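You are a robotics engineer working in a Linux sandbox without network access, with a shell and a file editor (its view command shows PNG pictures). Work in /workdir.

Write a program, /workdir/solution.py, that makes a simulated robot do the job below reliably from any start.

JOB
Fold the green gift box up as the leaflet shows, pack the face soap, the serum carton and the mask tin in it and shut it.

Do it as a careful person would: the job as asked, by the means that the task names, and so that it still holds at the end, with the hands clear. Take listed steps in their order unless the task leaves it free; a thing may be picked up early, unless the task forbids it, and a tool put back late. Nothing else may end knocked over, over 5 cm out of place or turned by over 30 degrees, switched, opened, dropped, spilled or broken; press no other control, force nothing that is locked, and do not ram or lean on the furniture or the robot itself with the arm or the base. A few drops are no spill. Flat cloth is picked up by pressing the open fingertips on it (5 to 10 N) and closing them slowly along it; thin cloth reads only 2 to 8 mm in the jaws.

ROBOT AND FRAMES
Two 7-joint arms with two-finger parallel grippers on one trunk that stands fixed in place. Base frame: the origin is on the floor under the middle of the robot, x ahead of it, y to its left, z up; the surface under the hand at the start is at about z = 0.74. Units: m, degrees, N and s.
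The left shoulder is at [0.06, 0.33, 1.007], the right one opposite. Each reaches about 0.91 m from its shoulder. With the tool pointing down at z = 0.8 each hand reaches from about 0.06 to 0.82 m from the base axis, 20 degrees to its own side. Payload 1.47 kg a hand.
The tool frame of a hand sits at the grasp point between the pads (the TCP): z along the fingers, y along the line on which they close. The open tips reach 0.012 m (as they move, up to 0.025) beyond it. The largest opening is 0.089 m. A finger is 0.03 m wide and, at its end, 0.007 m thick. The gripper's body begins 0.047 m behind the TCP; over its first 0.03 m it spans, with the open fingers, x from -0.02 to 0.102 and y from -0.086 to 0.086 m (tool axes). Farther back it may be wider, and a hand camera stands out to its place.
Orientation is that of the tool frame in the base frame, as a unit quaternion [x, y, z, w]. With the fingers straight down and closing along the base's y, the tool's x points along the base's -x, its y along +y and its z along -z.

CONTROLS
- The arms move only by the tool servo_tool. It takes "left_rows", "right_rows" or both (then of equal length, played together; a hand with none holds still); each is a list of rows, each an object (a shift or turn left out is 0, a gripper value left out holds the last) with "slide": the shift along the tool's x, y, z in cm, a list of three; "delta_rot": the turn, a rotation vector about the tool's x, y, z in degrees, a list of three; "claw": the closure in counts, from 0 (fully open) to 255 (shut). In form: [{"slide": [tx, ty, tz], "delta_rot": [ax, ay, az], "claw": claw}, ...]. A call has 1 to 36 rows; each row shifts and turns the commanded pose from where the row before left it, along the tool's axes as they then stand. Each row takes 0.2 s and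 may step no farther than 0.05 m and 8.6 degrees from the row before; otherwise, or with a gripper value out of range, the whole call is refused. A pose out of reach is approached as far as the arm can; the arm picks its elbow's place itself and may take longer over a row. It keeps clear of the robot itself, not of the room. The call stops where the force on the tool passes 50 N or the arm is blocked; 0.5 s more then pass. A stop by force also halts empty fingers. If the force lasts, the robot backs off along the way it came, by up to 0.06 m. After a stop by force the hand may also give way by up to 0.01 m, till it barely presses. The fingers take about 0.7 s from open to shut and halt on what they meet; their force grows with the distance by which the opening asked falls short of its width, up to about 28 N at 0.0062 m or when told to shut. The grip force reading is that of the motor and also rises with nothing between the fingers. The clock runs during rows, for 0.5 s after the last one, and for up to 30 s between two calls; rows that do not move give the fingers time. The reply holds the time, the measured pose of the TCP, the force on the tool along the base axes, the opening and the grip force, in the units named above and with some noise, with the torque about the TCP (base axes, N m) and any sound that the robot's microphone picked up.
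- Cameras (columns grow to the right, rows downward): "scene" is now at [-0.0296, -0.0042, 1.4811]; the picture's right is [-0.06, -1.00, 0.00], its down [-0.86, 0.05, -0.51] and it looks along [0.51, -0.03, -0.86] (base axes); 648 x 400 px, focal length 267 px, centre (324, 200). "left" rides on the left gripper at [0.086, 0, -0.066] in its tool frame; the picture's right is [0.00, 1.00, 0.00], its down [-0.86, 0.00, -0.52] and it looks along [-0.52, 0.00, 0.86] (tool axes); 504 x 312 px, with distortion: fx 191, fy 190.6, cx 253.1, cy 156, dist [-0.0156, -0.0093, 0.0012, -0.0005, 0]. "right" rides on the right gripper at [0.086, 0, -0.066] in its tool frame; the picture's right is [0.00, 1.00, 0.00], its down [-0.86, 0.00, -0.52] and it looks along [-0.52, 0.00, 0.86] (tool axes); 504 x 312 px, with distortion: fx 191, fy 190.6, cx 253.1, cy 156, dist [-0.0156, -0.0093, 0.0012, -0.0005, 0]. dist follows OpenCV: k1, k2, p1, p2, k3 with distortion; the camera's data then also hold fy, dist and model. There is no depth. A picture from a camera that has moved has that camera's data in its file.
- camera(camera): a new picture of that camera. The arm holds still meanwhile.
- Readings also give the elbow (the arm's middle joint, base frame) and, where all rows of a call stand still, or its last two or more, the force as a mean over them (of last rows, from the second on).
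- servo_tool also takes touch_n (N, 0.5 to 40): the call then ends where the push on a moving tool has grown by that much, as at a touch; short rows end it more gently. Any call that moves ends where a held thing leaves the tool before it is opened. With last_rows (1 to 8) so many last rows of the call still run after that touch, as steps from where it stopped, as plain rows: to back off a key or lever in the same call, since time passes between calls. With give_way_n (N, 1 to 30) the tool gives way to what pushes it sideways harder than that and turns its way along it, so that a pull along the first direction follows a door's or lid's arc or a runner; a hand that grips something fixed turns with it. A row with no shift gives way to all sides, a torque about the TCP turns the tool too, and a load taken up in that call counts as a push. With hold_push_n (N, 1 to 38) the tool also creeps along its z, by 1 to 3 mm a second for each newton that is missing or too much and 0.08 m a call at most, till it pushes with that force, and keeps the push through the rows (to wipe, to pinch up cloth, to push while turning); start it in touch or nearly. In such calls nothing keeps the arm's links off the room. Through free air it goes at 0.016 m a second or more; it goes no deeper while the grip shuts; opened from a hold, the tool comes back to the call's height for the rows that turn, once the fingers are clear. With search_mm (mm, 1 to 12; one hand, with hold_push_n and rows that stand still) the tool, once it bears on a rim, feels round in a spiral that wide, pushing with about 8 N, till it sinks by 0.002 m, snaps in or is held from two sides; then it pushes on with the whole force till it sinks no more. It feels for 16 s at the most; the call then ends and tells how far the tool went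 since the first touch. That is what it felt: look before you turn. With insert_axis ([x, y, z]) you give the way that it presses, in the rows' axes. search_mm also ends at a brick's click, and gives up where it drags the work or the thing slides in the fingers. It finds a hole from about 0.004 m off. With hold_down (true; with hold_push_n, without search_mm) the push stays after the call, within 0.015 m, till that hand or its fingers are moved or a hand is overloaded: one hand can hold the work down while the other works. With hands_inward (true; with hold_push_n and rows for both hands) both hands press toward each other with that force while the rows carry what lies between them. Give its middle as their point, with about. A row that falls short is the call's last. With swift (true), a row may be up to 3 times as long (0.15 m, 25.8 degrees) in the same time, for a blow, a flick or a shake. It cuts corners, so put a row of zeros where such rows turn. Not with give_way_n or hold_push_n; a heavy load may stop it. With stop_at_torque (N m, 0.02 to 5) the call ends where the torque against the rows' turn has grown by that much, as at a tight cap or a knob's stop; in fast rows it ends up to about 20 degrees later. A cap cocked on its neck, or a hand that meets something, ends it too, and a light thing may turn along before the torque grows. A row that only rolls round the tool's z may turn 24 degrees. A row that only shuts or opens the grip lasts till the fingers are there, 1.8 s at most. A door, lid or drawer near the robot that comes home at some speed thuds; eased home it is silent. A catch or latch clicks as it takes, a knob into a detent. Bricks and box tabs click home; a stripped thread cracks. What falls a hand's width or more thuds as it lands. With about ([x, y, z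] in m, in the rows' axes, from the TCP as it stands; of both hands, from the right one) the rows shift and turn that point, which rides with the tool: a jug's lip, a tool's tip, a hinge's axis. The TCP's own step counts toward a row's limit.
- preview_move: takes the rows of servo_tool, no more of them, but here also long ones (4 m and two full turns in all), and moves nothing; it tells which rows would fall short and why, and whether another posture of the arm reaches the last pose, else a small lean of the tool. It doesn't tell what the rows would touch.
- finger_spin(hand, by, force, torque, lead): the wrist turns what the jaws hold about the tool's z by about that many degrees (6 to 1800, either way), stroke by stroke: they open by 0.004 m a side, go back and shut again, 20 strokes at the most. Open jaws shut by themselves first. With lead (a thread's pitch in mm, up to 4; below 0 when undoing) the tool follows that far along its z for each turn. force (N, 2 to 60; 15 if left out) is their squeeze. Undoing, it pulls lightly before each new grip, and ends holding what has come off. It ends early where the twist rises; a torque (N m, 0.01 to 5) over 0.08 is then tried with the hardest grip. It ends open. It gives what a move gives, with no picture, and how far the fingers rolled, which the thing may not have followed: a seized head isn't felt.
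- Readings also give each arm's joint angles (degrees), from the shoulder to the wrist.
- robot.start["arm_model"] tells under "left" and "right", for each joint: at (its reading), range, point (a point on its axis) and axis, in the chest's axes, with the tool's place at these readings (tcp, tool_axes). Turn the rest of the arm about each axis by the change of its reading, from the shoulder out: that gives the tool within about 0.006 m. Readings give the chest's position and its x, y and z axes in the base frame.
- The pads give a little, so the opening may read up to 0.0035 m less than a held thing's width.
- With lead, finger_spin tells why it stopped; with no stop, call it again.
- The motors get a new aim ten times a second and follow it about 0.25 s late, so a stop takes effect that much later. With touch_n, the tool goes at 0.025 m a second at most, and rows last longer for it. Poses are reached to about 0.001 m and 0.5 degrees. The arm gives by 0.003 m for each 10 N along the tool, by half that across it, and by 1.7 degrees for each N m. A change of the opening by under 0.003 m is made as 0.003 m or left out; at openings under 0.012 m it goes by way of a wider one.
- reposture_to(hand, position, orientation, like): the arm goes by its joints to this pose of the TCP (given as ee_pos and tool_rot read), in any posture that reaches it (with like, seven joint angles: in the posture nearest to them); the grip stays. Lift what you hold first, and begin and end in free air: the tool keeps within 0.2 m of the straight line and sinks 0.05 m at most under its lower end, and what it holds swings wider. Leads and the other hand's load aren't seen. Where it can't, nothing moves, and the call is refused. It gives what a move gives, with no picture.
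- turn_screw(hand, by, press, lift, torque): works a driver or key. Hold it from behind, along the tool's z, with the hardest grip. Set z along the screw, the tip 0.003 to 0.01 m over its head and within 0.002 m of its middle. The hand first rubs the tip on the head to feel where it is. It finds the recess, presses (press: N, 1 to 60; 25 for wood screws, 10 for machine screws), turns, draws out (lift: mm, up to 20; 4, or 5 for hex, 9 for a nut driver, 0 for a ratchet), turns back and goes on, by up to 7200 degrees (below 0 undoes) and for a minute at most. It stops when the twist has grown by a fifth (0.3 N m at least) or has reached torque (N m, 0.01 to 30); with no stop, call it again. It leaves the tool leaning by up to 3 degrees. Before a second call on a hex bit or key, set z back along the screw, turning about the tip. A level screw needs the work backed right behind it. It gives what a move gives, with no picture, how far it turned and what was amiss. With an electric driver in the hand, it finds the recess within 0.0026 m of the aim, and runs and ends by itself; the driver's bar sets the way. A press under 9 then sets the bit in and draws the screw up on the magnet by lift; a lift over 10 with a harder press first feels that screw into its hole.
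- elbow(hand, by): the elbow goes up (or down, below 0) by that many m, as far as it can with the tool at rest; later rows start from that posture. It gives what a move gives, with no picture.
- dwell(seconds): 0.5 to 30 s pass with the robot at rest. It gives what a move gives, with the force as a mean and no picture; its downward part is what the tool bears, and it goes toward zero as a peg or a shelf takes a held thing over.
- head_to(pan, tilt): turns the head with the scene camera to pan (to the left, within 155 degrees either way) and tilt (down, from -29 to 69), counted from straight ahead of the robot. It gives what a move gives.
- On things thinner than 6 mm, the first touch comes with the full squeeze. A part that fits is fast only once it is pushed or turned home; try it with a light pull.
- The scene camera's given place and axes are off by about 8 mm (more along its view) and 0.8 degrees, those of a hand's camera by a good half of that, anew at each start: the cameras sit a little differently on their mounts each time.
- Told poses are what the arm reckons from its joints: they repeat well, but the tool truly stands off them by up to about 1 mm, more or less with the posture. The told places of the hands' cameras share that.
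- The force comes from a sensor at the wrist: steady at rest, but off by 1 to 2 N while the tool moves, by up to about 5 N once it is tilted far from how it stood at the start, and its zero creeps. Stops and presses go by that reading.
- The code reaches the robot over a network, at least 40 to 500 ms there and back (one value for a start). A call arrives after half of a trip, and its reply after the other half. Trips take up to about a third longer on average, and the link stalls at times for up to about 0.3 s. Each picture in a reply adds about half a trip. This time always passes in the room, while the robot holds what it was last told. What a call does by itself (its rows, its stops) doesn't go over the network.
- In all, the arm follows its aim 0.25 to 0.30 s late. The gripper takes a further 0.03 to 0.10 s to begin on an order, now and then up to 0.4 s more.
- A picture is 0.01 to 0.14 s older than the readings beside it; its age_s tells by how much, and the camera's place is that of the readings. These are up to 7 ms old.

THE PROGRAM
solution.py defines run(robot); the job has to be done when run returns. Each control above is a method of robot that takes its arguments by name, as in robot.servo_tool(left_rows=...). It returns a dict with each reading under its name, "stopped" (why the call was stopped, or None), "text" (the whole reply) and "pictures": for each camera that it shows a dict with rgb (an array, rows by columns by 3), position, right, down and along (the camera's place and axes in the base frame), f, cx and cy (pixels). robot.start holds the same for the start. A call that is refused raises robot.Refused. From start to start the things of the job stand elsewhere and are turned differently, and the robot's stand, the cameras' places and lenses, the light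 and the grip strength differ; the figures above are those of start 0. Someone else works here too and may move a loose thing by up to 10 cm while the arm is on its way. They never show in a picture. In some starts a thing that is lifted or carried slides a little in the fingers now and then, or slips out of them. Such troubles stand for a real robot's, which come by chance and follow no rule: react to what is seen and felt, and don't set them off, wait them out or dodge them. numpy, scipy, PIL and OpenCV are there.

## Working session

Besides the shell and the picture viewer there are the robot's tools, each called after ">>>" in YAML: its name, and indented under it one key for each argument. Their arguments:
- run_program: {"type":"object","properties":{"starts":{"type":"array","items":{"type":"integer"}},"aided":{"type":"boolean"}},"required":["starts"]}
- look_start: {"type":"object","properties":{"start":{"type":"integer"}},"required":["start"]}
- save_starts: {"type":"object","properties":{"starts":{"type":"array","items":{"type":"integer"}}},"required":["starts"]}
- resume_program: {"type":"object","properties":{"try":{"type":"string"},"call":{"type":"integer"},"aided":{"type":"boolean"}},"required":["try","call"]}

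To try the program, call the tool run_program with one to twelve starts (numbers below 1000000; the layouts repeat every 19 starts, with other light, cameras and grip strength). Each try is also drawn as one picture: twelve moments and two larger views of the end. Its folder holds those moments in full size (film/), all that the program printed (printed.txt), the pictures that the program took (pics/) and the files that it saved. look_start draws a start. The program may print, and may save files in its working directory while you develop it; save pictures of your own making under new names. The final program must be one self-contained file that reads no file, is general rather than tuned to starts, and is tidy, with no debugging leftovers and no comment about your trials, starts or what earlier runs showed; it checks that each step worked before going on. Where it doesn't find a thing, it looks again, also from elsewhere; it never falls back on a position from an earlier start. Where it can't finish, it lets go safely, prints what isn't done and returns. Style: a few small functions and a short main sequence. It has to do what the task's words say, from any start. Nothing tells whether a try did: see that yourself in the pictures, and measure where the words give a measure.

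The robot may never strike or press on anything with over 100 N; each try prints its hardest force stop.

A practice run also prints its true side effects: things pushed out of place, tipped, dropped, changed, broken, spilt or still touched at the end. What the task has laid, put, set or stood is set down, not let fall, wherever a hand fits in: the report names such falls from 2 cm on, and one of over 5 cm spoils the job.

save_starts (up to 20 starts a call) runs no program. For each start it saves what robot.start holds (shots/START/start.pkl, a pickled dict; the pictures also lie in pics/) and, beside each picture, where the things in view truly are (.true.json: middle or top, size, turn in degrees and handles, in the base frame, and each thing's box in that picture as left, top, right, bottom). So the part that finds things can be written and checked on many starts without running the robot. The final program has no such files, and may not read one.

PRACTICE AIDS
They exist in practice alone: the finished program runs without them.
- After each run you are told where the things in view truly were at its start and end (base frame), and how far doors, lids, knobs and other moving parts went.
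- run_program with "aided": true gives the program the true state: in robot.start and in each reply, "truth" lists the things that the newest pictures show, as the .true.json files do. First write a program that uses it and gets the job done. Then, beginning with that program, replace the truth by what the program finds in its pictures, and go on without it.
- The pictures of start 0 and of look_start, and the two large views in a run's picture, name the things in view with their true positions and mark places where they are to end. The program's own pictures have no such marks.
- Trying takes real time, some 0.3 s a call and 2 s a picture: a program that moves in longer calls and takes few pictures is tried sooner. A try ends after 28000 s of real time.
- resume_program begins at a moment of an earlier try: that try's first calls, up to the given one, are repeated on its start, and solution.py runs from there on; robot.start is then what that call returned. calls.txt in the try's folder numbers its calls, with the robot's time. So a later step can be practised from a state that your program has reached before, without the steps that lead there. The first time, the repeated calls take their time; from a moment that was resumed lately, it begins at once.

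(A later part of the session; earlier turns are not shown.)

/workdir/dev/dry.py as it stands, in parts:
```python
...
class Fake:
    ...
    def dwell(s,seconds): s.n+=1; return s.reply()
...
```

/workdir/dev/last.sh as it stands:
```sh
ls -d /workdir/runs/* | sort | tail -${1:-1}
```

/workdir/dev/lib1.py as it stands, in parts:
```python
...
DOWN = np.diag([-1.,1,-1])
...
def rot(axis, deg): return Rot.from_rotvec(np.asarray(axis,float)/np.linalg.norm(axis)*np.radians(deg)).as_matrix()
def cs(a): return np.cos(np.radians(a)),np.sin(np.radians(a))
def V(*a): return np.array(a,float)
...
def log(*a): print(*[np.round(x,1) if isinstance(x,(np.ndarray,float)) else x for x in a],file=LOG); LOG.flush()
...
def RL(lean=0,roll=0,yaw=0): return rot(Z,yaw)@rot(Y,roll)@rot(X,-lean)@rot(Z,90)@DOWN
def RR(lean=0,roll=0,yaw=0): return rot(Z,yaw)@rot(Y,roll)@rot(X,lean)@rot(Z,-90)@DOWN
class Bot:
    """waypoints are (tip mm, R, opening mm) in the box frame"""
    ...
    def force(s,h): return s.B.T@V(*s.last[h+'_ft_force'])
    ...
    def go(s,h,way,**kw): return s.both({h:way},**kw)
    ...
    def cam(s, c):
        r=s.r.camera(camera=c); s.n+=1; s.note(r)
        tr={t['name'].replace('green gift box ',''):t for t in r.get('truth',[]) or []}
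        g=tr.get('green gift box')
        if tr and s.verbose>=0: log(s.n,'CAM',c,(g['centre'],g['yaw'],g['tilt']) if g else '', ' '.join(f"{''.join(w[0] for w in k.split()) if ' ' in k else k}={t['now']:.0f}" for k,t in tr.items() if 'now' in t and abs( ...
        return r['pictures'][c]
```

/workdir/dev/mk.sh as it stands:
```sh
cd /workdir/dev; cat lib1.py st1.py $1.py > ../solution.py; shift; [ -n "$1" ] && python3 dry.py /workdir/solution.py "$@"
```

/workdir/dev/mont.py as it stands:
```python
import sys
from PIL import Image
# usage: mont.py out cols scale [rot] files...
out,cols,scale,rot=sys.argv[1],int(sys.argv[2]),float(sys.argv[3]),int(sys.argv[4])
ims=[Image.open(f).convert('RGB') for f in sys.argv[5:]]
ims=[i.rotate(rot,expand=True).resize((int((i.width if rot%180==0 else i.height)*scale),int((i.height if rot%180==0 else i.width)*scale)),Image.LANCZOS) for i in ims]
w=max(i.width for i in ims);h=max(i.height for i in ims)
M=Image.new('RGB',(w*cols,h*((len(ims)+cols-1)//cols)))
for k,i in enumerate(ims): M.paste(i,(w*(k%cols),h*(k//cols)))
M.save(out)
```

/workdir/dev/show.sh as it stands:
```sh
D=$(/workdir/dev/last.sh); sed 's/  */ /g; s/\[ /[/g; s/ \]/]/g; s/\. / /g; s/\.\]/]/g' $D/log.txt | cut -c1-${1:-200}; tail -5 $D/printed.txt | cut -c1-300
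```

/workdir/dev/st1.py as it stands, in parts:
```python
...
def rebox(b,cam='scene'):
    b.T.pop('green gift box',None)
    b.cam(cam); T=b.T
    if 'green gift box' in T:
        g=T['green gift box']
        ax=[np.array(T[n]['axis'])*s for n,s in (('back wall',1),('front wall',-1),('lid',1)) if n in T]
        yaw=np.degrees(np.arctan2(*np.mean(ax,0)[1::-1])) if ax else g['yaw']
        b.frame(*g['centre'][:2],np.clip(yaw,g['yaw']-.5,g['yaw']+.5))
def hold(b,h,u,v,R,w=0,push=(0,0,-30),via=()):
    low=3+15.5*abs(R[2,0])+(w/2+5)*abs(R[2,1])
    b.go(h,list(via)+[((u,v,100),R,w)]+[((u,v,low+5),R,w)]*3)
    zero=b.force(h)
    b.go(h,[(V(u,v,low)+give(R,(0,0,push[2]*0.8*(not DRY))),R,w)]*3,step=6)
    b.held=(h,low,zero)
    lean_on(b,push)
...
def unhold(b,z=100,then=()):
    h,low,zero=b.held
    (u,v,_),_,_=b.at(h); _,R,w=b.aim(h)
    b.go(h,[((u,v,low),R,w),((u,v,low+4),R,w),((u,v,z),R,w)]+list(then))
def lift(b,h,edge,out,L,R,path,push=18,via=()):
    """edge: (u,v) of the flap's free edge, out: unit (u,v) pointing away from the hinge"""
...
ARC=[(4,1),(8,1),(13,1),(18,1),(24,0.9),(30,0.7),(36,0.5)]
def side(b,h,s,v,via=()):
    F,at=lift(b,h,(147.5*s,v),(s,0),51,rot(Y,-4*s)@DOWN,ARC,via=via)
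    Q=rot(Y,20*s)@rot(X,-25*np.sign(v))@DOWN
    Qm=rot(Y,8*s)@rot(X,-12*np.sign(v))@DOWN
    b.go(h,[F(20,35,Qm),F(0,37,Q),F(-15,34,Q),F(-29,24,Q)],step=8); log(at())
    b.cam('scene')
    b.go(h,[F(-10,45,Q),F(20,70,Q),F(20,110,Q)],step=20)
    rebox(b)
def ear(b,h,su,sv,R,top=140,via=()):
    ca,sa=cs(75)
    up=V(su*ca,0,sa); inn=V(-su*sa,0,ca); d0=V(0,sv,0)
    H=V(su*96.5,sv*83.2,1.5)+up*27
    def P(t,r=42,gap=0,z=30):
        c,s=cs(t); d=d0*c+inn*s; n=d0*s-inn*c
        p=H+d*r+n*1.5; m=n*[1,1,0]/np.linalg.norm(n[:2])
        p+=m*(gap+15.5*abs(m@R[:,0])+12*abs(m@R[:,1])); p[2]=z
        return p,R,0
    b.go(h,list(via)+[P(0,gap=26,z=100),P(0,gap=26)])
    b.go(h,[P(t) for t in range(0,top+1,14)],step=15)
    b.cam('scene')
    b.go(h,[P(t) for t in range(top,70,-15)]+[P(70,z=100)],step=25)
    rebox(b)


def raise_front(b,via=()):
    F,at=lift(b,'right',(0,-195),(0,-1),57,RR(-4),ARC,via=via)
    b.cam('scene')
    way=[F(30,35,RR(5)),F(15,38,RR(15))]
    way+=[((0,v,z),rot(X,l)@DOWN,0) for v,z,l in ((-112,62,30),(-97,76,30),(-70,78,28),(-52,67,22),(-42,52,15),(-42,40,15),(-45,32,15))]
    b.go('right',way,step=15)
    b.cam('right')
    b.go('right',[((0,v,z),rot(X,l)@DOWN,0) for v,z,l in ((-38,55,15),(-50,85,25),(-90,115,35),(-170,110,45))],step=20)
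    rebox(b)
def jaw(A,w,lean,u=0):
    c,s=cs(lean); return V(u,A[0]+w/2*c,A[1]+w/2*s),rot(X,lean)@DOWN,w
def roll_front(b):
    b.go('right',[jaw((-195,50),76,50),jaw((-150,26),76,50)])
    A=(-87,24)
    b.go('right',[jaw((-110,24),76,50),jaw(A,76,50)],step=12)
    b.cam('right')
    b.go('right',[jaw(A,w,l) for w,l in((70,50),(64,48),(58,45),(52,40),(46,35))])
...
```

>>> run_program:
  starts: [0]
  aided: true

```text
start 0: the program ran to its end; ended at 59 s after 33 calls; force stops 0; side effects: giftbox is still touched; giftbox left side is still touched; giftbox left front ear is still touched; picture: runs/022_start0/film.png
truly, at the start (base frame, m): green gift box middle [0.404, 0.169, 0.741], turned 0.0 degrees; face soap middle [0.313, -0.203, 0.754], turned -78.0 degrees; green gift box inside top [0.404, 0.171, 0.743], turned 0.0 degrees; serum carton middle [0.398, -0.194, 0.755], turned -89.0 degrees; mask tin middle [0.482, -0.184, 0.754], turned -84.0 degrees; gift box leaflet middle [0.73, 0.128, 0.873], turned -95.0 degrees; green gift box right side middle [0.526, 0.168, 0.741], turned to 0.0 degrees (shut 90.0, open 0.0); green gift box right back ear middle [0.527, 0.28, 0.741], turned to 0.0 degrees (shut 90.0, open 0.0); green gift box right front ear middle [0.525, 0.056, 0.741], turned to -0.0 degrees (shut 90.0, open 0.0); green gift box back wall middle [0.405, 0.281, 0.741], turned to -0.0 degrees (shut 90.0, open 0.0); white goods tray middle [0.398, -0.194, 0.745], turned -84.0 degrees; green gift box right lid wing middle [0.518, 0.391, 0.741], turned to 0.0 degrees (shut 90.0, open 0.0); green gift box front wall middle [0.403, 0.057, 0.741], turned to -0.0 degrees (shut 90.0, open 0.0); green gift box lid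 middle [0.406, 0.388, 0.741], turned to 0.0 degrees (shut 90.0, open 0.0); green gift box wall top middle [0.403, 0.028, 0.741], turned to -0.0 degrees (shut 90.0, open 0.0); towel middle [0.622, -0.438, 0.761], its own corners [[0.533, -0.406, 0.743], [0.656, -0.481, 0.743], [0.767, -0.458, 0.743], [0.54, -0.37, 0.743]], 26% lying open
truly, at the end (base frame, m): green gift box middle [0.405, 0.17, 0.741], turned 0.0 degrees; face soap middle [0.313, -0.203, 0.754], turned -78.0 degrees; green gift box inside top [0.405, 0.171, 0.743], turned 0.0 degrees; serum carton middle [0.398, -0.194, 0.755], turned -89.0 degrees; mask tin middle [0.482, -0.184, 0.754], turned -84.0 degrees; green gift box left side middle [0.332, 0.17, 0.75], turned to 159.8 degrees (shut 90.0, open 0.0); green gift box left front ear middle [0.322, 0.075, 0.775], turned to -65.8 degrees (shut 90.0, open 0.0); green gift box back wall middle [0.406, 0.282, 0.741], turned to 0.2 degrees (shut 90.0, open 0.0); green gift box left back ear middle [0.323, 0.261, 0.776], turned to -74.5 degrees (shut 90.0, open 0.0); green gift box front wall middle [0.404, 0.057, 0.741], turned to 0.0 degrees (shut 90.0, open 0.0); green gift box right side middle [0.527, 0.169, 0.742], turned to 0.1 degrees (shut 90.0, open 0.0); green gift box wall top middle [0.404, 0.029, 0.742], turned to -0.0 degrees (shut 90.0, open 0.0); green gift box right back ear middle [0.528, 0.281, 0.742], turned to 0.1 degrees (shut 90.0, open 0.0); green gift box inner wall middle [0.403, 0.0, 0.742], turned to -0.0 degrees (shut 90.0, open 0.0); green gift box right front ear middle [0.526, 0.056, 0.742], turned to -0.0 degrees (shut 90.0, open 0.0); green gift box lid middle [0.406, 0.389, 0.742], turned to -0.2 degrees (shut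 90.0, open 0.0)
truly, parts that move: green gift box right side turns from 90 (shut) to 0 (open) degrees: 0 at the start, 0 to 0.1 on the way, 0.1 at the end; green gift box right back ear turns from 90 (shut) to 0 (open) degrees: 0 at the start, 0 to 0.1 on the way, 0.1 at the end; green gift box right front ear turns from 90 (shut) to 0 (open) degrees: -0 at the start, -0 to -0 on the way, -0 at the end; green gift box back wall turns from 90 (shut) to 0 (open) degrees: -0 at the start, -0 to 0.2 on the way, 0.2 at the end; green gift box right lid wing turns from 90 (shut) to 0 (open) degrees: 0 at the start, 0 to 0 on the way, 0 at the end; green gift box front wall turns from 90 (shut) to 0 (open) degrees: -0 at the start, -0 to -0 on the way, 0 at the end; green gift box lid turns from 90 (shut) to 0 (open) degrees: 0 at the start, -0.2 to 0 on the way, -0.2 at the end; green gift box wall top turns from 90 (shut) to 0 (open) degrees: -0 at the start, -0 to -0 on the way, -0 at the end
```

```bash
cd /workdir/dev; sh show.sh
```

```text
1 CAM scene ([0.404, 0.169, 0.741], 0.0, 0) 
 engaged [51 -0.2] d -0.7 c 11.9 z -1.8
 lifted [43.7 26.3] [-10.2 0.1 0.7]
12 R [-79.2 -25 25.4] e [-7.7 0.1 3.3] F [-10.5 -4.1 9] w 0.0 
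13 CAM left ([0.405, 0.17, 0.741], 0.0, 0) ls=145 lfe=-24 lbe=-24
14 R [-131.2 -25 67.2] e [-0.8 -0.1 0.6] F [-0.1 0.4 -1.1] w 0.0 
15 CAM left ([0.405, 0.17, 0.741], 0.0, 0) ls=78 lfe=-8 lbe=-8
16 R [-83.1 -25.1 32.4] e [-1.8 -0.2 0.3] F [-1.7 -0.5 0.4] w 0.0 
17 R [-75.4 -25.2 22.7] e [-4.1 -0.2 6.6] F [-9.1 -5.7 13.7] w 0.0 
18 CAM left ([0.405, 0.17, 0.741], 0.0, 0) ls=152 lfe=-45 lbe=-45
19 R [-131 -25.7 67] e [-0.6 -0.7 0.4] F [-0 0.5 -1.1] w 0.0 
20 CAM left ([0.405, 0.17, 0.741], 0.0, 0) ls=84 lfe=-25 lbe=-25
21 R [-81.9 -25.5 32.6] e [-0.7 -0.6 0.5] F [-1.3 -0.9 1.1] w 0.0 
22 R [-72.3 -24.9 18.1] e [-1.2 0 7] F [-4.8 -6 15.3] w 0.0 
23 CAM left ([0.405, 0.17, 0.741], 0.0, 0) ls=158 lfe=-64 lbe=-70
24 R [-130.9 -25.2 66.8] e [-0.6 -0.3 0.1] F [-0.1 0.3 -1] w 0.0 
25 CAM left ([0.405, 0.17, 0.741], 0.0, 0) ls=89 lfe=-31 lbe=-33
26 R [-82.3 -25.9 32.2] e [-1.1 -1 0.1] F [-1.8 0.4 0.2] w 0.0 
27 R [-72.4 -24.2 17.1] e [-1.5 0.7 10] F [-6.4 -6.8 20.1] w 0.0 
28 CAM left ([0.405, 0.17, 0.741], 0.0, 0) ls=159 lfe=-66 lbe=-73
29 R [-131.1 -26.3 65.6] e [-0.7 -1.3 -1] F [-0.2 0.4 -1.3] w 0.0 
30 CAM left ([0.405, 0.17, 0.741], 0.0, 0) ls=92 lfe=-34 lbe=-37
31 R [-82.5 -25.2 32.4] e [-1.2 -0.2 0.3] F [-1.1 0.3 0.4] w 0.0 
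32 R [-73.9 -24.2 16.3] e [-2.9 0.8 13.2] F [-8.9 -8.9 27.5] w 0.0 
33 CAM left ([0.405, 0.17, 0.741], 0.0, 0) ls=160 lfe=-66 lbe=-74
```

```bash
cd /workdir/dev; python3 - <<'EOF'
s=open('st1.py').read()
a=s.index("def side(")
s=s[:a]+'''def side(b,h,s,v,via=()):
    F,at=lift(b,h,(147.5*s,v),(s,0),51,rot(Y,-4*s)@DOWN,ARC,via=via)
    Qe=rot(X,-25*np.sign(v))@DOWN; Q=rot(Y,20*s)@Qe
    Qm=rot(Y,8*s)@rot(X,-12*np.sign(v))@DOWN
    b.go(h,[F(20,35,Qm),F(0,37,Q),F(-15,34,Q),F(-30,30,Qe),F(-38,17,Qe)]+[F(-40,8,Qe)]*3,step=8); log(at(),b.force(h))
    b.cam('scene')
    b.go(h,[F(-38,35,Qe),F(-10,55,Q),F(20,70,Q),F(20,110,Q)],step=20)
    rebox(b)
def ear(b,h,su,sv,R,top=140,via=()):
    inn=V(-su,0,0); d0=V(0,sv,0); H=V(su*96.5,sv*83.2,0)
    def P(t,r=42,gap=0,z=32):
        c,s=cs(t); n=d0*s-inn*c
        return H+(d0*c+inn*s)*r+n*(1.5+gap+15.5*abs(s)+12*abs(c))+Z*z,R,0
    b.go(h,list(via)+[P(-40,gap=14,z=100),P(-40,gap=14)])
    b.go(h,[P(t) for t in range(-40,top+1,20)],step=20)
    b.cam('scene')
    b.go(h,[P(t) for t in range(top,59,-20)]+[P(60,z=100)],step=25)
    rebox(b)
def raise_front(b,via=()):
    F,at=lift(b,'right',(0,-195),(0,-1),57,RR(-4),ARC,via=via)
    way=[F(30,35,RR(5)),F(15,38,RR(15))]
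    way+=[((0,v,z),rot(X,l)@DOWN,0) for v,z,l in ((-112,62,30),(-97,76,30),(-72,80,28),(-55,70,22),(-47,54,15),(-47,42,15),(-50,33,15))]
    b.go('right',way,step=15)
    b.cam('right')
    b.go('right',[((0,v,z),rot(X,l)@DOWN,0) for v,z,l in ((-45,55,15),(-50,85,25),(-90,115,35),(-170,110,45))],step=20)
    rebox(b)
def jaw(A,w,lean,u=0):
    c,s=cs(lean); return V(u,A[0]+w/2*c,A[1]+w/2*s),rot(X,lean)@DOWN,w
def twice(way): return [p for p in way for _ in (0,1)]
def roll_front(b):
    b.go('right',[jaw((-195,50),74,50),jaw((-150,26),74,50)])
    b.go('right',[jaw((-110,25),74,50),jaw((-87,25),74,50)],step=12)
    b.cam('right')
    b.go('right',twice([jaw((-87.5,z),w,l) for z,w,l in((23,70,50),(18,64,46),(17,56,40))]))
    b.cam('right')
    b.go('right',twice([jaw((-87.5,z),w,l) for z,w,l in((18,46,33),(20,40,27),(23,34,20))]))
    b.cam('right')
    b.go('right',twice([jaw((-88,z),w,l) for z,w,l in((25,29,14),(27,24,8),(28,16,0))])+[((0,-83.2,28),DOWN,0)]*4)
    b.cam('right')
    b.go('right',[((0,-83.2,28),DOWN,30)]*3+[((0,-83.2,100),DOWN,30)])
    rebox(b)
'''
open('st1.py','w').write(s)
EOF
sh mk.sh e15 0 11 17
```

```text
0 Lcam-Rcam 15 @23
11 Lcam-Rcam 15 @23; l-reach -20 @34
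17 lfing-leaflet 5 @17,18,19; Lcam-Rcam 15 @23
```

>>> run_program:
  starts: [0]
  aided: true

```text
start 0: the program ran to its end; ended at 156 s after 84 calls; force stops 1, the hardest at 60 N; side effects: giftbox is still touched; giftbox inner is still touched; picture: runs/023_start0/film.png
truly, at the start (base frame, m): green gift box middle [0.404, 0.169, 0.741], turned 0.0 degrees; face soap middle [0.313, -0.203, 0.754], turned -78.0 degrees; green gift box inside top [0.404, 0.171, 0.743], turned 0.0 degrees; serum carton middle [0.398, -0.194, 0.755], turned -89.0 degrees; mask tin middle [0.482, -0.184, 0.754], turned -84.0 degrees; gift box leaflet middle [0.73, 0.128, 0.873], turned -95.0 degrees; green gift box right side middle [0.526, 0.168, 0.741], turned to 0.0 degrees (shut 90.0, open 0.0); green gift box right back ear middle [0.527, 0.28, 0.741], turned to 0.0 degrees (shut 90.0, open 0.0); green gift box right front ear middle [0.525, 0.056, 0.741], turned to -0.0 degrees (shut 90.0, open 0.0); green gift box back wall middle [0.405, 0.281, 0.741], turned to -0.0 degrees (shut 90.0, open 0.0); white goods tray middle [0.398, -0.194, 0.745], turned -84.0 degrees; green gift box right lid wing middle [0.518, 0.391, 0.741], turned to 0.0 degrees (shut 90.0, open 0.0); green gift box front wall middle [0.403, 0.057, 0.741], turned to -0.0 degrees (shut 90.0, open 0.0); green gift box lid middle [0.406, 0.388, 0.741], turned to 0.0 degrees (shut 90.0, open 0.0); green gift box wall top middle [0.403, 0.028, 0.741], turned to -0.0 degrees (shut 90.0, open 0.0); towel middle [0.622, -0.438, 0.761], its own corners [[0.533, -0.406, 0.743], [0.656, -0.481, 0.743], [0.767, -0.458, 0.743], [0.54, -0.37, 0.743]], 26% lying open
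truly, at the end (base frame, m): green gift box middle [0.406, 0.176, 0.741], turned 0.0 degrees; face soap middle [0.313, -0.203, 0.754], turned -78.0 degrees; green gift box inside top [0.406, 0.177, 0.743], turned 0.0 degrees; serum carton middle [0.398, -0.194, 0.755], turned -89.0 degrees; mask tin middle [0.482, -0.184, 0.754], turned -84.0 degrees; green gift box inner wall middle [0.406, 0.069, 0.816], turned to 41.1 degrees (shut 90.0, open 0.0); green gift box back wall middle [0.405, 0.288, 0.741], turned to 0.0 degrees (shut 90.0, open 0.0); green gift box wall top middle [0.406, 0.062, 0.789], turned to 7.7 degrees (shut 90.0, open 0.0); green gift box right back ear middle [0.481, 0.27, 0.772], turned to 67.4 degrees (shut 90.0, open 0.0); green gift box left back ear middle [0.33, 0.268, 0.772], turned to 69.8 degrees (shut 90.0, open 0.0); green gift box front wall middle [0.406, 0.076, 0.764], turned to 59.8 degrees (shut 90.0, open 0.0); green gift box right front ear middle [0.479, 0.088, 0.772], turned to 81.3 degrees (shut 90.0, open 0.0); green gift box left front ear middle [0.333, 0.088, 0.772], turned to 81.3 degrees (shut 90.0, open 0.0); green gift box right side middle [0.507, 0.176, 0.767], turned to 78.5 degrees (shut 90.0, open 0.0); green gift box left side middle [0.304, 0.175, 0.767], turned to 78.4 degrees (shut 90.0, open 0.0); green gift box lid middle [0.404, 0.395, 0.742], turned to -0.0 degrees (shut 90.0, open 0.0)
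truly, parts that move: green gift box right side turns from 90 (shut) to 0 (open) degrees: 0 at the start, 0 to 150.5 on the way, 78.5 at the end; green gift box right back ear turns from 90 (shut) to 0 (open) degrees: 0 at the start, -39.1 to 131 on the way, 67.4 at the end; green gift box right front ear turns from 90 (shut) to 0 (open) degrees: -0 at the start, -39.2 to 128 on the way, 81.3 at the end; green gift box back wall turns from 90 (shut) to 0 (open) degrees: -0 at the start, -0 to 0.3 on the way, 0 at the end; green gift box right lid wing turns from 90 (shut) to 0 (open) degrees: 0 at the start, 0 to 0 on the way, 0 at the end; green gift box front wall turns from 90 (shut) to 0 (open) degrees: -0 at the start, -0 to 96.9 on the way, 59.8 at the end; green gift box lid turns from 90 (shut) to 0 (open) degrees: 0 at the start, -0.3 to 0 on the way, -0 at the end; green gift box wall top turns from 90 (shut) to 0 (open) degrees: -0 at the start, -0 to 19.6 on the way, 7.7 at the end
```

```bash
cd /workdir/dev; sh show.sh; D=$(./last.sh); python3 mont.py ../tmp/a.png 3 1.0 180 $(ls $D/pics/*right.png | tail -5)
```

```text
1 CAM scene ([0.404, 0.169, 0.741], 0.0, 0) 
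 engaged [51 -0.3] d -0.8 c 11.8 z -1.6
 lifted [44 25.7] [-11.5 -1.2 1.2]
[-34.5 16.7] [-10.8 -9 19.1]
12 CAM scene ([0.405, 0.17, 0.741], 0.0, 0) ls=158 lfe=-64 lbe=-68
14 CAM scene ([0.405, 0.17, 0.741], 0.0, 0) ls=81 lfe=-30 lbe=-32
17 CAM scene ([0.404, 0.17, 0.741], -1.0, 0) lfe=-30
 engaged [51 1.5] d -1.4 c 11.2 z -2.9
 lifted [41.7 29.3] [9.7 0.9 0.9]
[-34 20.3] [2.9 1.2 22.9]
29 CAM scene ([0.403, 0.171, 0.741], 0.0, 0) rs=150 rbe=-39 ls=81 rfe=-39 lfe=-30 lbe=-32
31 CAM scene ([0.403, 0.171, 0.741], 0.0, 0) ls=81 rs=80 lfe=-30 rbe=-26 rfe=-26 lbe=-32
40 CAM scene ([0.404, 0.17, 0.741], 0.0, 0) rbe=131 rs=81 ls=81 lfe=-30 rfe=-26
42 CAM scene ([0.404, 0.17, 0.741], 0.0, 0) rbe=68 ls=81 rs=80 lfe=-30 rfe=-26
45 CAM scene ([0.404, 0.17, 0.741], 0.0, 0) lbe=130 ls=81 rs=80 lfe=-30 rfe=-26 rbe=68
47 CAM scene ([0.404, 0.17, 0.741], 0.0, 0) lbe=70 ls=81 rs=80 lfe=-30 rfe=-26
57 CAM scene ([0.404, 0.17, 0.741], 0.0, 0) rfe=128 lbe=70 rbe=68 rs=81 ls=81 lfe=-30
59 CAM scene ([0.404, 0.17, 0.741], 0.0, 0) lbe=70 rbe=68 rfe=66 ls=81 rs=77
62 CAM scene ([0.404, 0.17, 0.741], 0.0, 0) lfe=130 lbe=70 rbe=68 ls=83 rs=77 rfe=66
64 CAM scene ([0.404, 0.17, 0.741], 0.0, 0) lbe=70 rbe=68 lfe=68 ls=79 rs=77 rfe=66
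65 R [-0.7 -219.1 5.9] e [-0.6 -0.6 -0.2] F [-0.1 0.1 -0.1] w 0.0 
66 R [-0.7 -219 0.9] e [-0.6 -0.6 1.3] F [-1.4 -0.7 3.5] w 0.0 
67 R [0.1 -208.2 1.2] e [0.3 -10 1.2] F [-3.2 -15.4 8.4] w 0.0 
68 R [0.3 -208 1.2] e [0.5 -11.7 1.2] F [-3 -17.2 8.9] w 0.0 
 engaged [57 -0.2] d -2.4 c 12.2 z -1.2
69 R [0.3 -200.1 32.1] e [0.5 -8.7 -1.4] F [-0.8 -11.8 2.8] w 0.0 
 lifted [49.1 30.8] [-0.7 -11.9 2.9]
70 R [2.2 -48.1 68] e [2.1 1.8 34.9] F [-1.2 -2 4.9] w 0.0 
 70 stopped in row 26 (right hand): the force on the tool passed its limit at 60 N (the readings are from after the stop); the commanded pose is now the measured one
71 CAM right ([0.405, 0.175, 0.741], 0.0, 0) iw=46 wt=20 fw=96 rbe=68 lbe=70 rfe=111 lfe=112 rs=73 ls=72
72 R [-1 -171.7 106.7] e [-1 -1.7 -3.2] F [0.3 0.4 -1.4] w 0.0 
73 CAM scene ([0.406, 0.175, 0.741], 0.0, 0) rbe=68 lbe=70 iw=23 wt=7 rs=72 ls=72 fw=49 lfe=73 rfe=73
74 R [-1.3 -128.3 50.1] e [-1.2 -1.9 -4.3] F [0.4 -0.6 -0.9] w 74.5 
75 R [-0.8 -65.1 51.2] e [-0.8 -1.6 -2.4] F [0.3 -2 0.8] w 75.1 
76 CAM right ([0.406, 0.175, 0.741], 0.0, 0) wt=17 iw=40 fw=96 lfe=108 rfe=108 rbe=68 lbe=70 rs=71 ls=72
77 R [-0.2 -64.6 46.1] e [-0.3 1.4 10.1] F [-4.1 -5.6 23.4] w 59.7 
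78 CAM right ([0.406, 0.175, 0.741], 1.0, 0) wt=19 iw=53 fw=97 rbe=68 lbe=70 lfe=115 rfe=115 rs=74 ls=74
79 R [0 -62.2 53.4] e [-0 8.4 23.5] F [-11.7 -6.7 46.8] w 42.8 
80 CAM right ([0.406, 0.175, 0.741], 1.0, 0) wt=16 iw=64 fw=96 rbe=67 lbe=70 rfe=115 lfe=115 rs=76 ls=76
81 R [0.5 -64.4 58.3] e [0.1 17.3 30.3] F [-8.4 6.8 47] w 31.3 
82 CAM right ([0.406, 0.175, 0.741], 1.0, 0) iw=70 wt=17 fw=95 rbe=67 lbe=70 lfe=117 rfe=117 rs=78 ls=78
83 R [-0.6 -85 96.3] e [-0.5 -1.9 -3.7] F [-0.2 0.2 0.2] w 30.8 
84 CAM scene ([0.406, 0.176, 0.741], 0.0, 0) iw=41 wt=8 rbe=67 lbe=70 fw=60 rfe=81 lfe=81 rs=78 ls=78
```

```bash
cd /workdir/dev; cat > e17.py <<'EOF'
def trial(b,h,s,v,plan,via=()):
    F,at=lift(b,h,(147.5*s,v),(s,0),51,rot(Y,-4*s)@DOWN,ARC,via=via)
    Qe=rot(X,-25*np.sign(v))@DOWN; Q=rot(Y,20*s)@Qe; Qm=rot(Y,8*s)@rot(X,-12*np.sign(v))@DOWN
    b.go(h,[F(20,35,Qm),F(0,37,Q)],step=8)
    for cyc,t in plan:
        b.go(h,[F(-15,34,Q),F(-30,30,Qe),F(-40,17,Qe)]+[F(-44,8,Qe),F(-44,8,Qe),F(-30,34,Qe),F(-10,40,Qe),F(-30,30,Qe)]*cyc+[F(-44,8,Qe)]*2,step=12); log(cyc,t,at(),b.force(h))
        if t: b.r.dwell(seconds=t)
        b.cam('scene')
        b.go(h,[F(-38,35,Qe),F(-10,45,Q),F(20,45,Q)],step=20); b.cam('scene')
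    b.go(h,[F(20,110,Q)])
def run(robot):
    b = Bot(robot); rebox(b); b.verbose=0
    hold(b,'left',10,10,RL(35),push=(-8,0,-33),via=[((10,20,200),DOWN,0),((10,20,150),RL(35),0)])
    trial(b,'right',-1,-25,[(0,6),(0,12),(2,0)],via=[((-150,-200,150),DOWN,0)])
    b.go('right',[((-100,-250,150),DOWN,0)])
    unhold(b,then=[((100,200,150),DOWN,0)])
    rebox(b)
    hold(b,'right',-15,-10,RR(35),push=(8,0,-33),via=[((0,-150,150),RR(20),0)])
    trial(b,'left',1,25,[(0,0),(1,0),(1,0),(3,0)])
    robot.dwell(seconds=30); b.cam('scene')
EOF
sh mk.sh e17 0
```

```text
0 
```

>>> run_program:
  starts: [0]
  aided: true

```text
start 0: the program ran to its end; ended at 162 s after 59 calls; force stops 0; side effects: giftbox is still touched; picture: runs/024_start0/film.png
truly, at the start (base frame, m): green gift box middle [0.404, 0.169, 0.741], turned 0.0 degrees; face soap middle [0.313, -0.203, 0.754], turned -78.0 degrees; green gift box inside top [0.404, 0.171, 0.743], turned 0.0 degrees; serum carton middle [0.398, -0.194, 0.755], turned -89.0 degrees; mask tin middle [0.482, -0.184, 0.754], turned -84.0 degrees; gift box leaflet middle [0.73, 0.128, 0.873], turned -95.0 degrees; green gift box right side middle [0.526, 0.168, 0.741], turned to 0.0 degrees (shut 90.0, open 0.0); green gift box right back ear middle [0.527, 0.28, 0.741], turned to 0.0 degrees (shut 90.0, open 0.0); green gift box right front ear middle [0.525, 0.056, 0.741], turned to -0.0 degrees (shut 90.0, open 0.0); green gift box back wall middle [0.405, 0.281, 0.741], turned to -0.0 degrees (shut 90.0, open 0.0); white goods tray middle [0.398, -0.194, 0.745], turned -84.0 degrees; green gift box right lid wing middle [0.518, 0.391, 0.741], turned to 0.0 degrees (shut 90.0, open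 0.0); green gift box front wall middle [0.403, 0.057, 0.741], turned to -0.0 degrees (shut 90.0, open 0.0); green gift box lid middle [0.406, 0.388, 0.741], turned to 0.0 degrees (shut 90.0, open 0.0); green gift box wall top middle [0.403, 0.028, 0.741], turned to -0.0 degrees (shut 90.0, open 0.0); towel middle [0.622, -0.438, 0.761], its own corners [[0.533, -0.406, 0.743], [0.656, -0.481, 0.743], [0.767, -0.458, 0.743], [0.54, -0.37, 0.743]], 26% lying open
truly, at the end (base frame, m): green gift box middle [0.404, 0.17, 0.741], turned 0.0 degrees; face soap middle [0.313, -0.203, 0.754], turned -78.0 degrees; green gift box inside top [0.404, 0.172, 0.743], turned 0.0 degrees; serum carton middle [0.398, -0.194, 0.755], turned -89.0 degrees; mask tin middle [0.482, -0.184, 0.754], turned -84.0 degrees; green gift box left side middle [0.31, 0.17, 0.767], turned to 95.4 degrees (shut 90.0, open 0.0); green gift box front wall middle [0.405, 0.058, 0.742], turned to 0.0 degrees (shut 90.0, open 0.0); green gift box right side middle [0.499, 0.171, 0.767], turned to 92.9 degrees (shut 90.0, open 0.0); green gift box wall top middle [0.405, 0.029, 0.742], turned to -0.0 degrees (shut 90.0, open 0.0); green gift box left front ear middle [0.293, 0.063, 0.769], turned to -37.6 degrees (shut 90.0, open 0.0); green gift box right back ear middle [0.516, 0.277, 0.768], turned to -37.4 degrees (shut 90.0, open 0.0); green gift box back wall middle [0.403, 0.283, 0.742], turned to 0.1 degrees (shut 90.0, open 0.0); green gift box inner wall middle [0.405, 0.001, 0.742], turned to -0.0 degrees (shut 90.0, open 0.0); green gift box right front ear middle [0.518, 0.065, 0.768], turned to -38.8 degrees (shut 90.0, open 0.0); green gift box left back ear middle [0.29, 0.274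, 0.769], turned to -42.2 degrees (shut 90.0, open 0.0); gift box leaflet middle [0.73, 0.128, 0.873], turned -95.0 degrees
truly, parts that move: green gift box right side turns from 90 (shut) to 0 (open) degrees: 0 at the start, 0 to 159.2 on the way, 92.9 at the end; green gift box right back ear turns from 90 (shut) to 0 (open) degrees: 0 at the start, -69.3 to 0.1 on the way, -37.4 at the end; green gift box right front ear turns from 90 (shut) to 0 (open) degrees: -0 at the start, -72.6 to -0 on the way, -38.8 at the end; green gift box back wall turns from 90 (shut) to 0 (open) degrees: -0 at the start, -0 to 0.2 on the way, 0.1 at the end; green gift box right lid wing turns from 90 (shut) to 0 (open) degrees: 0 at the start, 0 to 0 on the way, -0 at the end; green gift box front wall turns from 90 (shut) to 0 (open) degrees: -0 at the start, -0 to -0 on the way, 0 at the end; green gift box lid turns from 90 (shut) to 0 (open) degrees: 0 at the start, -0.2 to 0 on the way, -0 at the end; green gift box wall top turns from 90 (shut) to 0 (open) degrees: -0 at the start, -0 to -0 on the way, -0 at the end
```

```bash
cd /workdir/dev; sh show.sh
```

```text
1 CAM scene ([0.404, 0.169, 0.741], 0.0, 0) 
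 engaged [51 -0.4] d -0.7 c 11.9 z -1.6
 lifted [43.3 27] [-10.6 -0.1 0.9]
0 6 [-33.4 18.6] [-18 -13.2 24.9]
13 CAM scene ([0.405, 0.17, 0.741], 0.0, 0) ls=159 lfe=-67 lbe=-74
15 CAM scene ([0.405, 0.17, 0.741], 0.0, 0) ls=94 lfe=-37 lbe=-41
0 12 [-38.8 15.6] [-10 -5.6 16]
17 CAM scene ([0.405, 0.17, 0.741], 0.0, 0) ls=160 lfe=-67 lbe=-74
19 CAM scene ([0.405, 0.17, 0.741], 0.0, 0) ls=96 lfe=-38 lbe=-42
2 0 [-38.7 14.8] [-11.3 -4.9 16.5]
21 CAM scene ([0.405, 0.17, 0.741], 0.0, 0) ls=160 lfe=-67 lbe=-75
23 CAM scene ([0.405, 0.17, 0.741], 0.0, 0) ls=96 lfe=-38 lbe=-42
27 CAM scene ([0.404, 0.17, 0.741], 0.0, 0) lfe=-38
 engaged [51 0.7] d -2.4 c 10.2 z -2.8
 lifted [41.6 29.4] [9.7 0.8 1.7]
0 0 [-35.2 21.7] [7.4 2.5 23.9]
39 CAM scene ([0.402, 0.171, 0.741], 0.0, 0) rs=150 rbe=-34 ls=96 lfe=-38 rfe=-34 lbe=-42
41 CAM scene ([0.402, 0.171, 0.741], 0.0, 0) rs=79 ls=96 rbe=-25 lfe=-38 rfe=-25 lbe=-42
1 0 [-38 15.9] [7.3 -1.3 12.5]
43 CAM scene ([0.402, 0.171, 0.741], 0.0, 0) rs=159 rbe=-69 ls=96 rfe=-71 lfe=-38 lbe=-42
45 CAM scene ([0.402, 0.171, 0.741], 0.0, 0) rs=86 ls=96 rbe=-32 lfe=-38 rfe=-33 lbe=-42
1 0 [-38.4 15.2] [6.7 -0.7 13]
47 CAM scene ([0.403, 0.171, 0.741], 0.0, 0) rs=159 rbe=-69 ls=96 rfe=-73 lfe=-38 lbe=-42
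49 CAM scene ([0.403, 0.171, 0.741], 0.0, 0) rs=90 ls=96 rbe=-35 lfe=-38 rfe=-37 lbe=-42
3 0 [-38.3 15.3] [7.3 -1.7 12.2]
52 CAM scene ([0.403, 0.171, 0.741], 0.0, 0) rs=159 rbe=-69 ls=96 rfe=-73 lfe=-38 lbe=-42
54 CAM scene ([0.403, 0.171, 0.741], 0.0, 0) rs=93 ls=96 rbe=-37 lfe=-38 rfe=-39 lbe=-42
56 CAM scene ([0.404, 0.17, 0.741], 0.0, 0) ls=95 rs=93 lfe=-38 rbe=-37 rfe=-39 lbe=-42
```

```bash
cd /workdir; ls dev; cat dev/lib1.py
```

```text
boxposes.npy
dry.py
e1.py
e10.py
e11.py
e12.py
e13.py
e14.py
e15.py
e16.py
e17.py
e2.py
e3.py
e4.py
e5.py
e6.py
e7.py
e8.py
e9.py
geo.py
kin.py
last.sh
leaf.json
leaf.py
lib0.py
lib1.py
mk.sh
model.py
mont.py
ortho.py
show.sh
st.py
st1.py
import numpy as np
from scipy.spatial.transform import Rotation as Rot
np.set_printoptions(suppress=True)
DOWN = np.diag([-1.,1,-1])
X,Y,Z = np.eye(3)
HANDS=('left','right')
def rot(axis, deg): return Rot.from_rotvec(np.asarray(axis,float)/np.linalg.norm(axis)*np.radians(deg)).as_matrix()
def cs(a): return np.cos(np.radians(a)),np.sin(np.radians(a))
def V(*a): return np.array(a,float)
LOG=open('log.txt','w')
def log(*a): print(*[np.round(x,1) if isinstance(x,(np.ndarray,float)) else x for x in a],file=LOG); LOG.flush()
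KEYS=('time','left_','right_','chest','head','left joints','right joints','stops so far')
def tiplen(w): return np.interp(w,[0,7.1,19.6,44.4,67,88.7],[24.5,25,25.4,23.6,19.3,12.3])
def RL(lean=0,roll=0,yaw=0): return rot(Z,yaw)@rot(Y,roll)@rot(X,-lean)@rot(Z,90)@DOWN
def RR(lean=0,roll=0,yaw=0): return rot(Z,yaw)@rot(Y,roll)@rot(X,lean)@rot(Z,-90)@DOWN
class Bot:
    """waypoints are (tip mm, R, opening mm) in the box frame"""
    def __init__(s, robot):
        s.r=robot; s.last=robot.start; s.n=0; s.T={}; s.note(robot.start)
        s.c=np.zeros(3); s.B=np.eye(3); s.verbose=1
        s.cmd={h:s.measured(h) for h in HANDS}; s.w={h:s.width(h) for h in HANDS}
    def note(s,r):
        for t in r.get('truth',[]) or []: s.T[t['name'].replace('green gift box ','')]=t
    def frame(s,x,y,yaw): s.c=V(x*1000,y*1000,740); s.B=rot(Z,yaw)
    def measured(s,h): return V(*s.last[h+'_ee_pos'])*1000, Rot.from_quat(s.last[h+'_tool_rot']).as_matrix()
    def width(s,h): return s.last[h+'_width']*1000
    def force(s,h): return s.B.T@V(*s.last[h+'_ft_force'])
    def local(s,p,R,w): return s.B.T@(p+R[:,2]*tiplen(w)-s.c), s.B.T@R, w
    def at(s,h): return s.local(*s.measured(h),s.width(h))
    def aim(s,h): return s.local(*s.cmd[h],s.w[h])
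    def tip(s,h): return s.at(h)[0]
    def steps(s,h,way,step,ang):
        t,R,w=s.aim(h); out=[]
        for t1,R1,w1 in way:
            t1=V(*t1); rv=Rot.from_matrix(R.T@R1).as_rotvec()
            n=int(np.ceil(max(1,np.linalg.norm(t1-t)/step,np.degrees(np.linalg.norm(rv))/ang)-1e-6))
            for k in np.arange(1,n+1)/n:
                Q=s.B@R@Rot.from_rotvec(rv*k).as_matrix()
                out.append((s.c+s.B@(t+(t1-t)*k)-Q[:,2]*tiplen(w+(w1-w)*k),Q,w1))
            t,R,w=t1,R1,w1
        return out
    def go(s,h,way,**kw): return s.both({h:way},**kw)
    def both(s,ways,step=35,ang=8,**kw):
        todo={h:s.steps(h,w,step,ang) for h,w in ways.items()}
        n=max(map(len,todo.values()))
        for h in todo: todo[h]+=todo[h][-1:]*(n-len(todo[h]))
        i=0
        while i<n:
            rows={}
            for h in todo:
                p,R=s.cmd[h]; rows[h+'_rows']=[]
                for q,Q,w in todo[h][i:i+36]:
                    d=R.T@(q-p); d*=min(1,49.5/max(np.linalg.norm(d),1e-9))
                    rv=Rot.from_matrix(R.T@Q).as_rotvec(degrees=True); rv*=min(1,8.55/max(np.linalg.norm(rv),1e-9))
                    row={'slide':(d/10).tolist(),'delta_rot':rv.tolist()}
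                    if abs(w-s.w[h])>0.5: row['claw']=int(np.clip(round(255*(1-w/88.7)),0,255)); s.w[h]=w
                    rows[h+'_rows'].append(row); p=p+R@d; R=R@Rot.from_rotvec(rv,degrees=True).as_matrix()
                s.cmd[h]=(p,R)
            idle={h:s.aim(h) for h in HANDS if h not in todo}
            s.last=s.r.servo_tool(**rows,**kw)
            extra=s.after(list(todo))
            if 'held thing left' in extra:
                i+=int(extra.split('stopped in row ')[1].split()[0])-1
                for h in todo: s.w[h]=s.width(h)+(1 if abs(s.width(h)-s.w[h])>3 else s.w[h]-s.width(h))
                for h in idle: todo[h]=s.steps(h,[idle[h]],99,99)*n
                continue
            if s.last['stopped'] or 'out of reach' in extra: return False
            i+=36
        return True
    def after(s,hands):
        s.n+=1
        extra=' | '.join(l for l in s.last['text'].split('\n') if not l.startswith(KEYS))
        for h in HANDS:
            F=s.force(h); e=s.B.T@(s.measured(h)[0]-s.cmd[h][0])
            if s.verbose and (h in hands or (s.verbose>1 and np.linalg.norm(F)>4)):
                log(s.n if h in hands else '   ',h[0].upper(),s.tip(h),'e',e,'F',F,'w',s.width(h),[int(v) for v in s.last[h+'_joint angles']] if s.verbose>2 else '')
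            if s.last['stopped'] or (h+' hand out of reach') in extra: s.cmd[h]=s.measured(h)
        if extra: log('   ',s.n,extra[:200])
        return extra
    def nudge(s,h,d,n=3,**kw):
        t,R,w=s.aim(h); return s.go(h,[(t+d,R,w)]*n,**kw)
    def cam(s, c):
        r=s.r.camera(camera=c); s.n+=1; s.note(r)
        tr={t['name'].replace('green gift box ',''):t for t in r.get('truth',[]) or []}
        g=tr.get('green gift box')
        if tr and s.verbose>=0: log(s.n,'CAM',c,(g['centre'],g['yaw'],g['tilt']) if g else '', ' '.join(f"{''.join(w[0] for w in k.split()) if ' ' in k else k}={t['now']:.0f}" for k,t in tr.items() if 'now' in t and abs(t['now'])>0.5))
        return r['pictures'][c]
```

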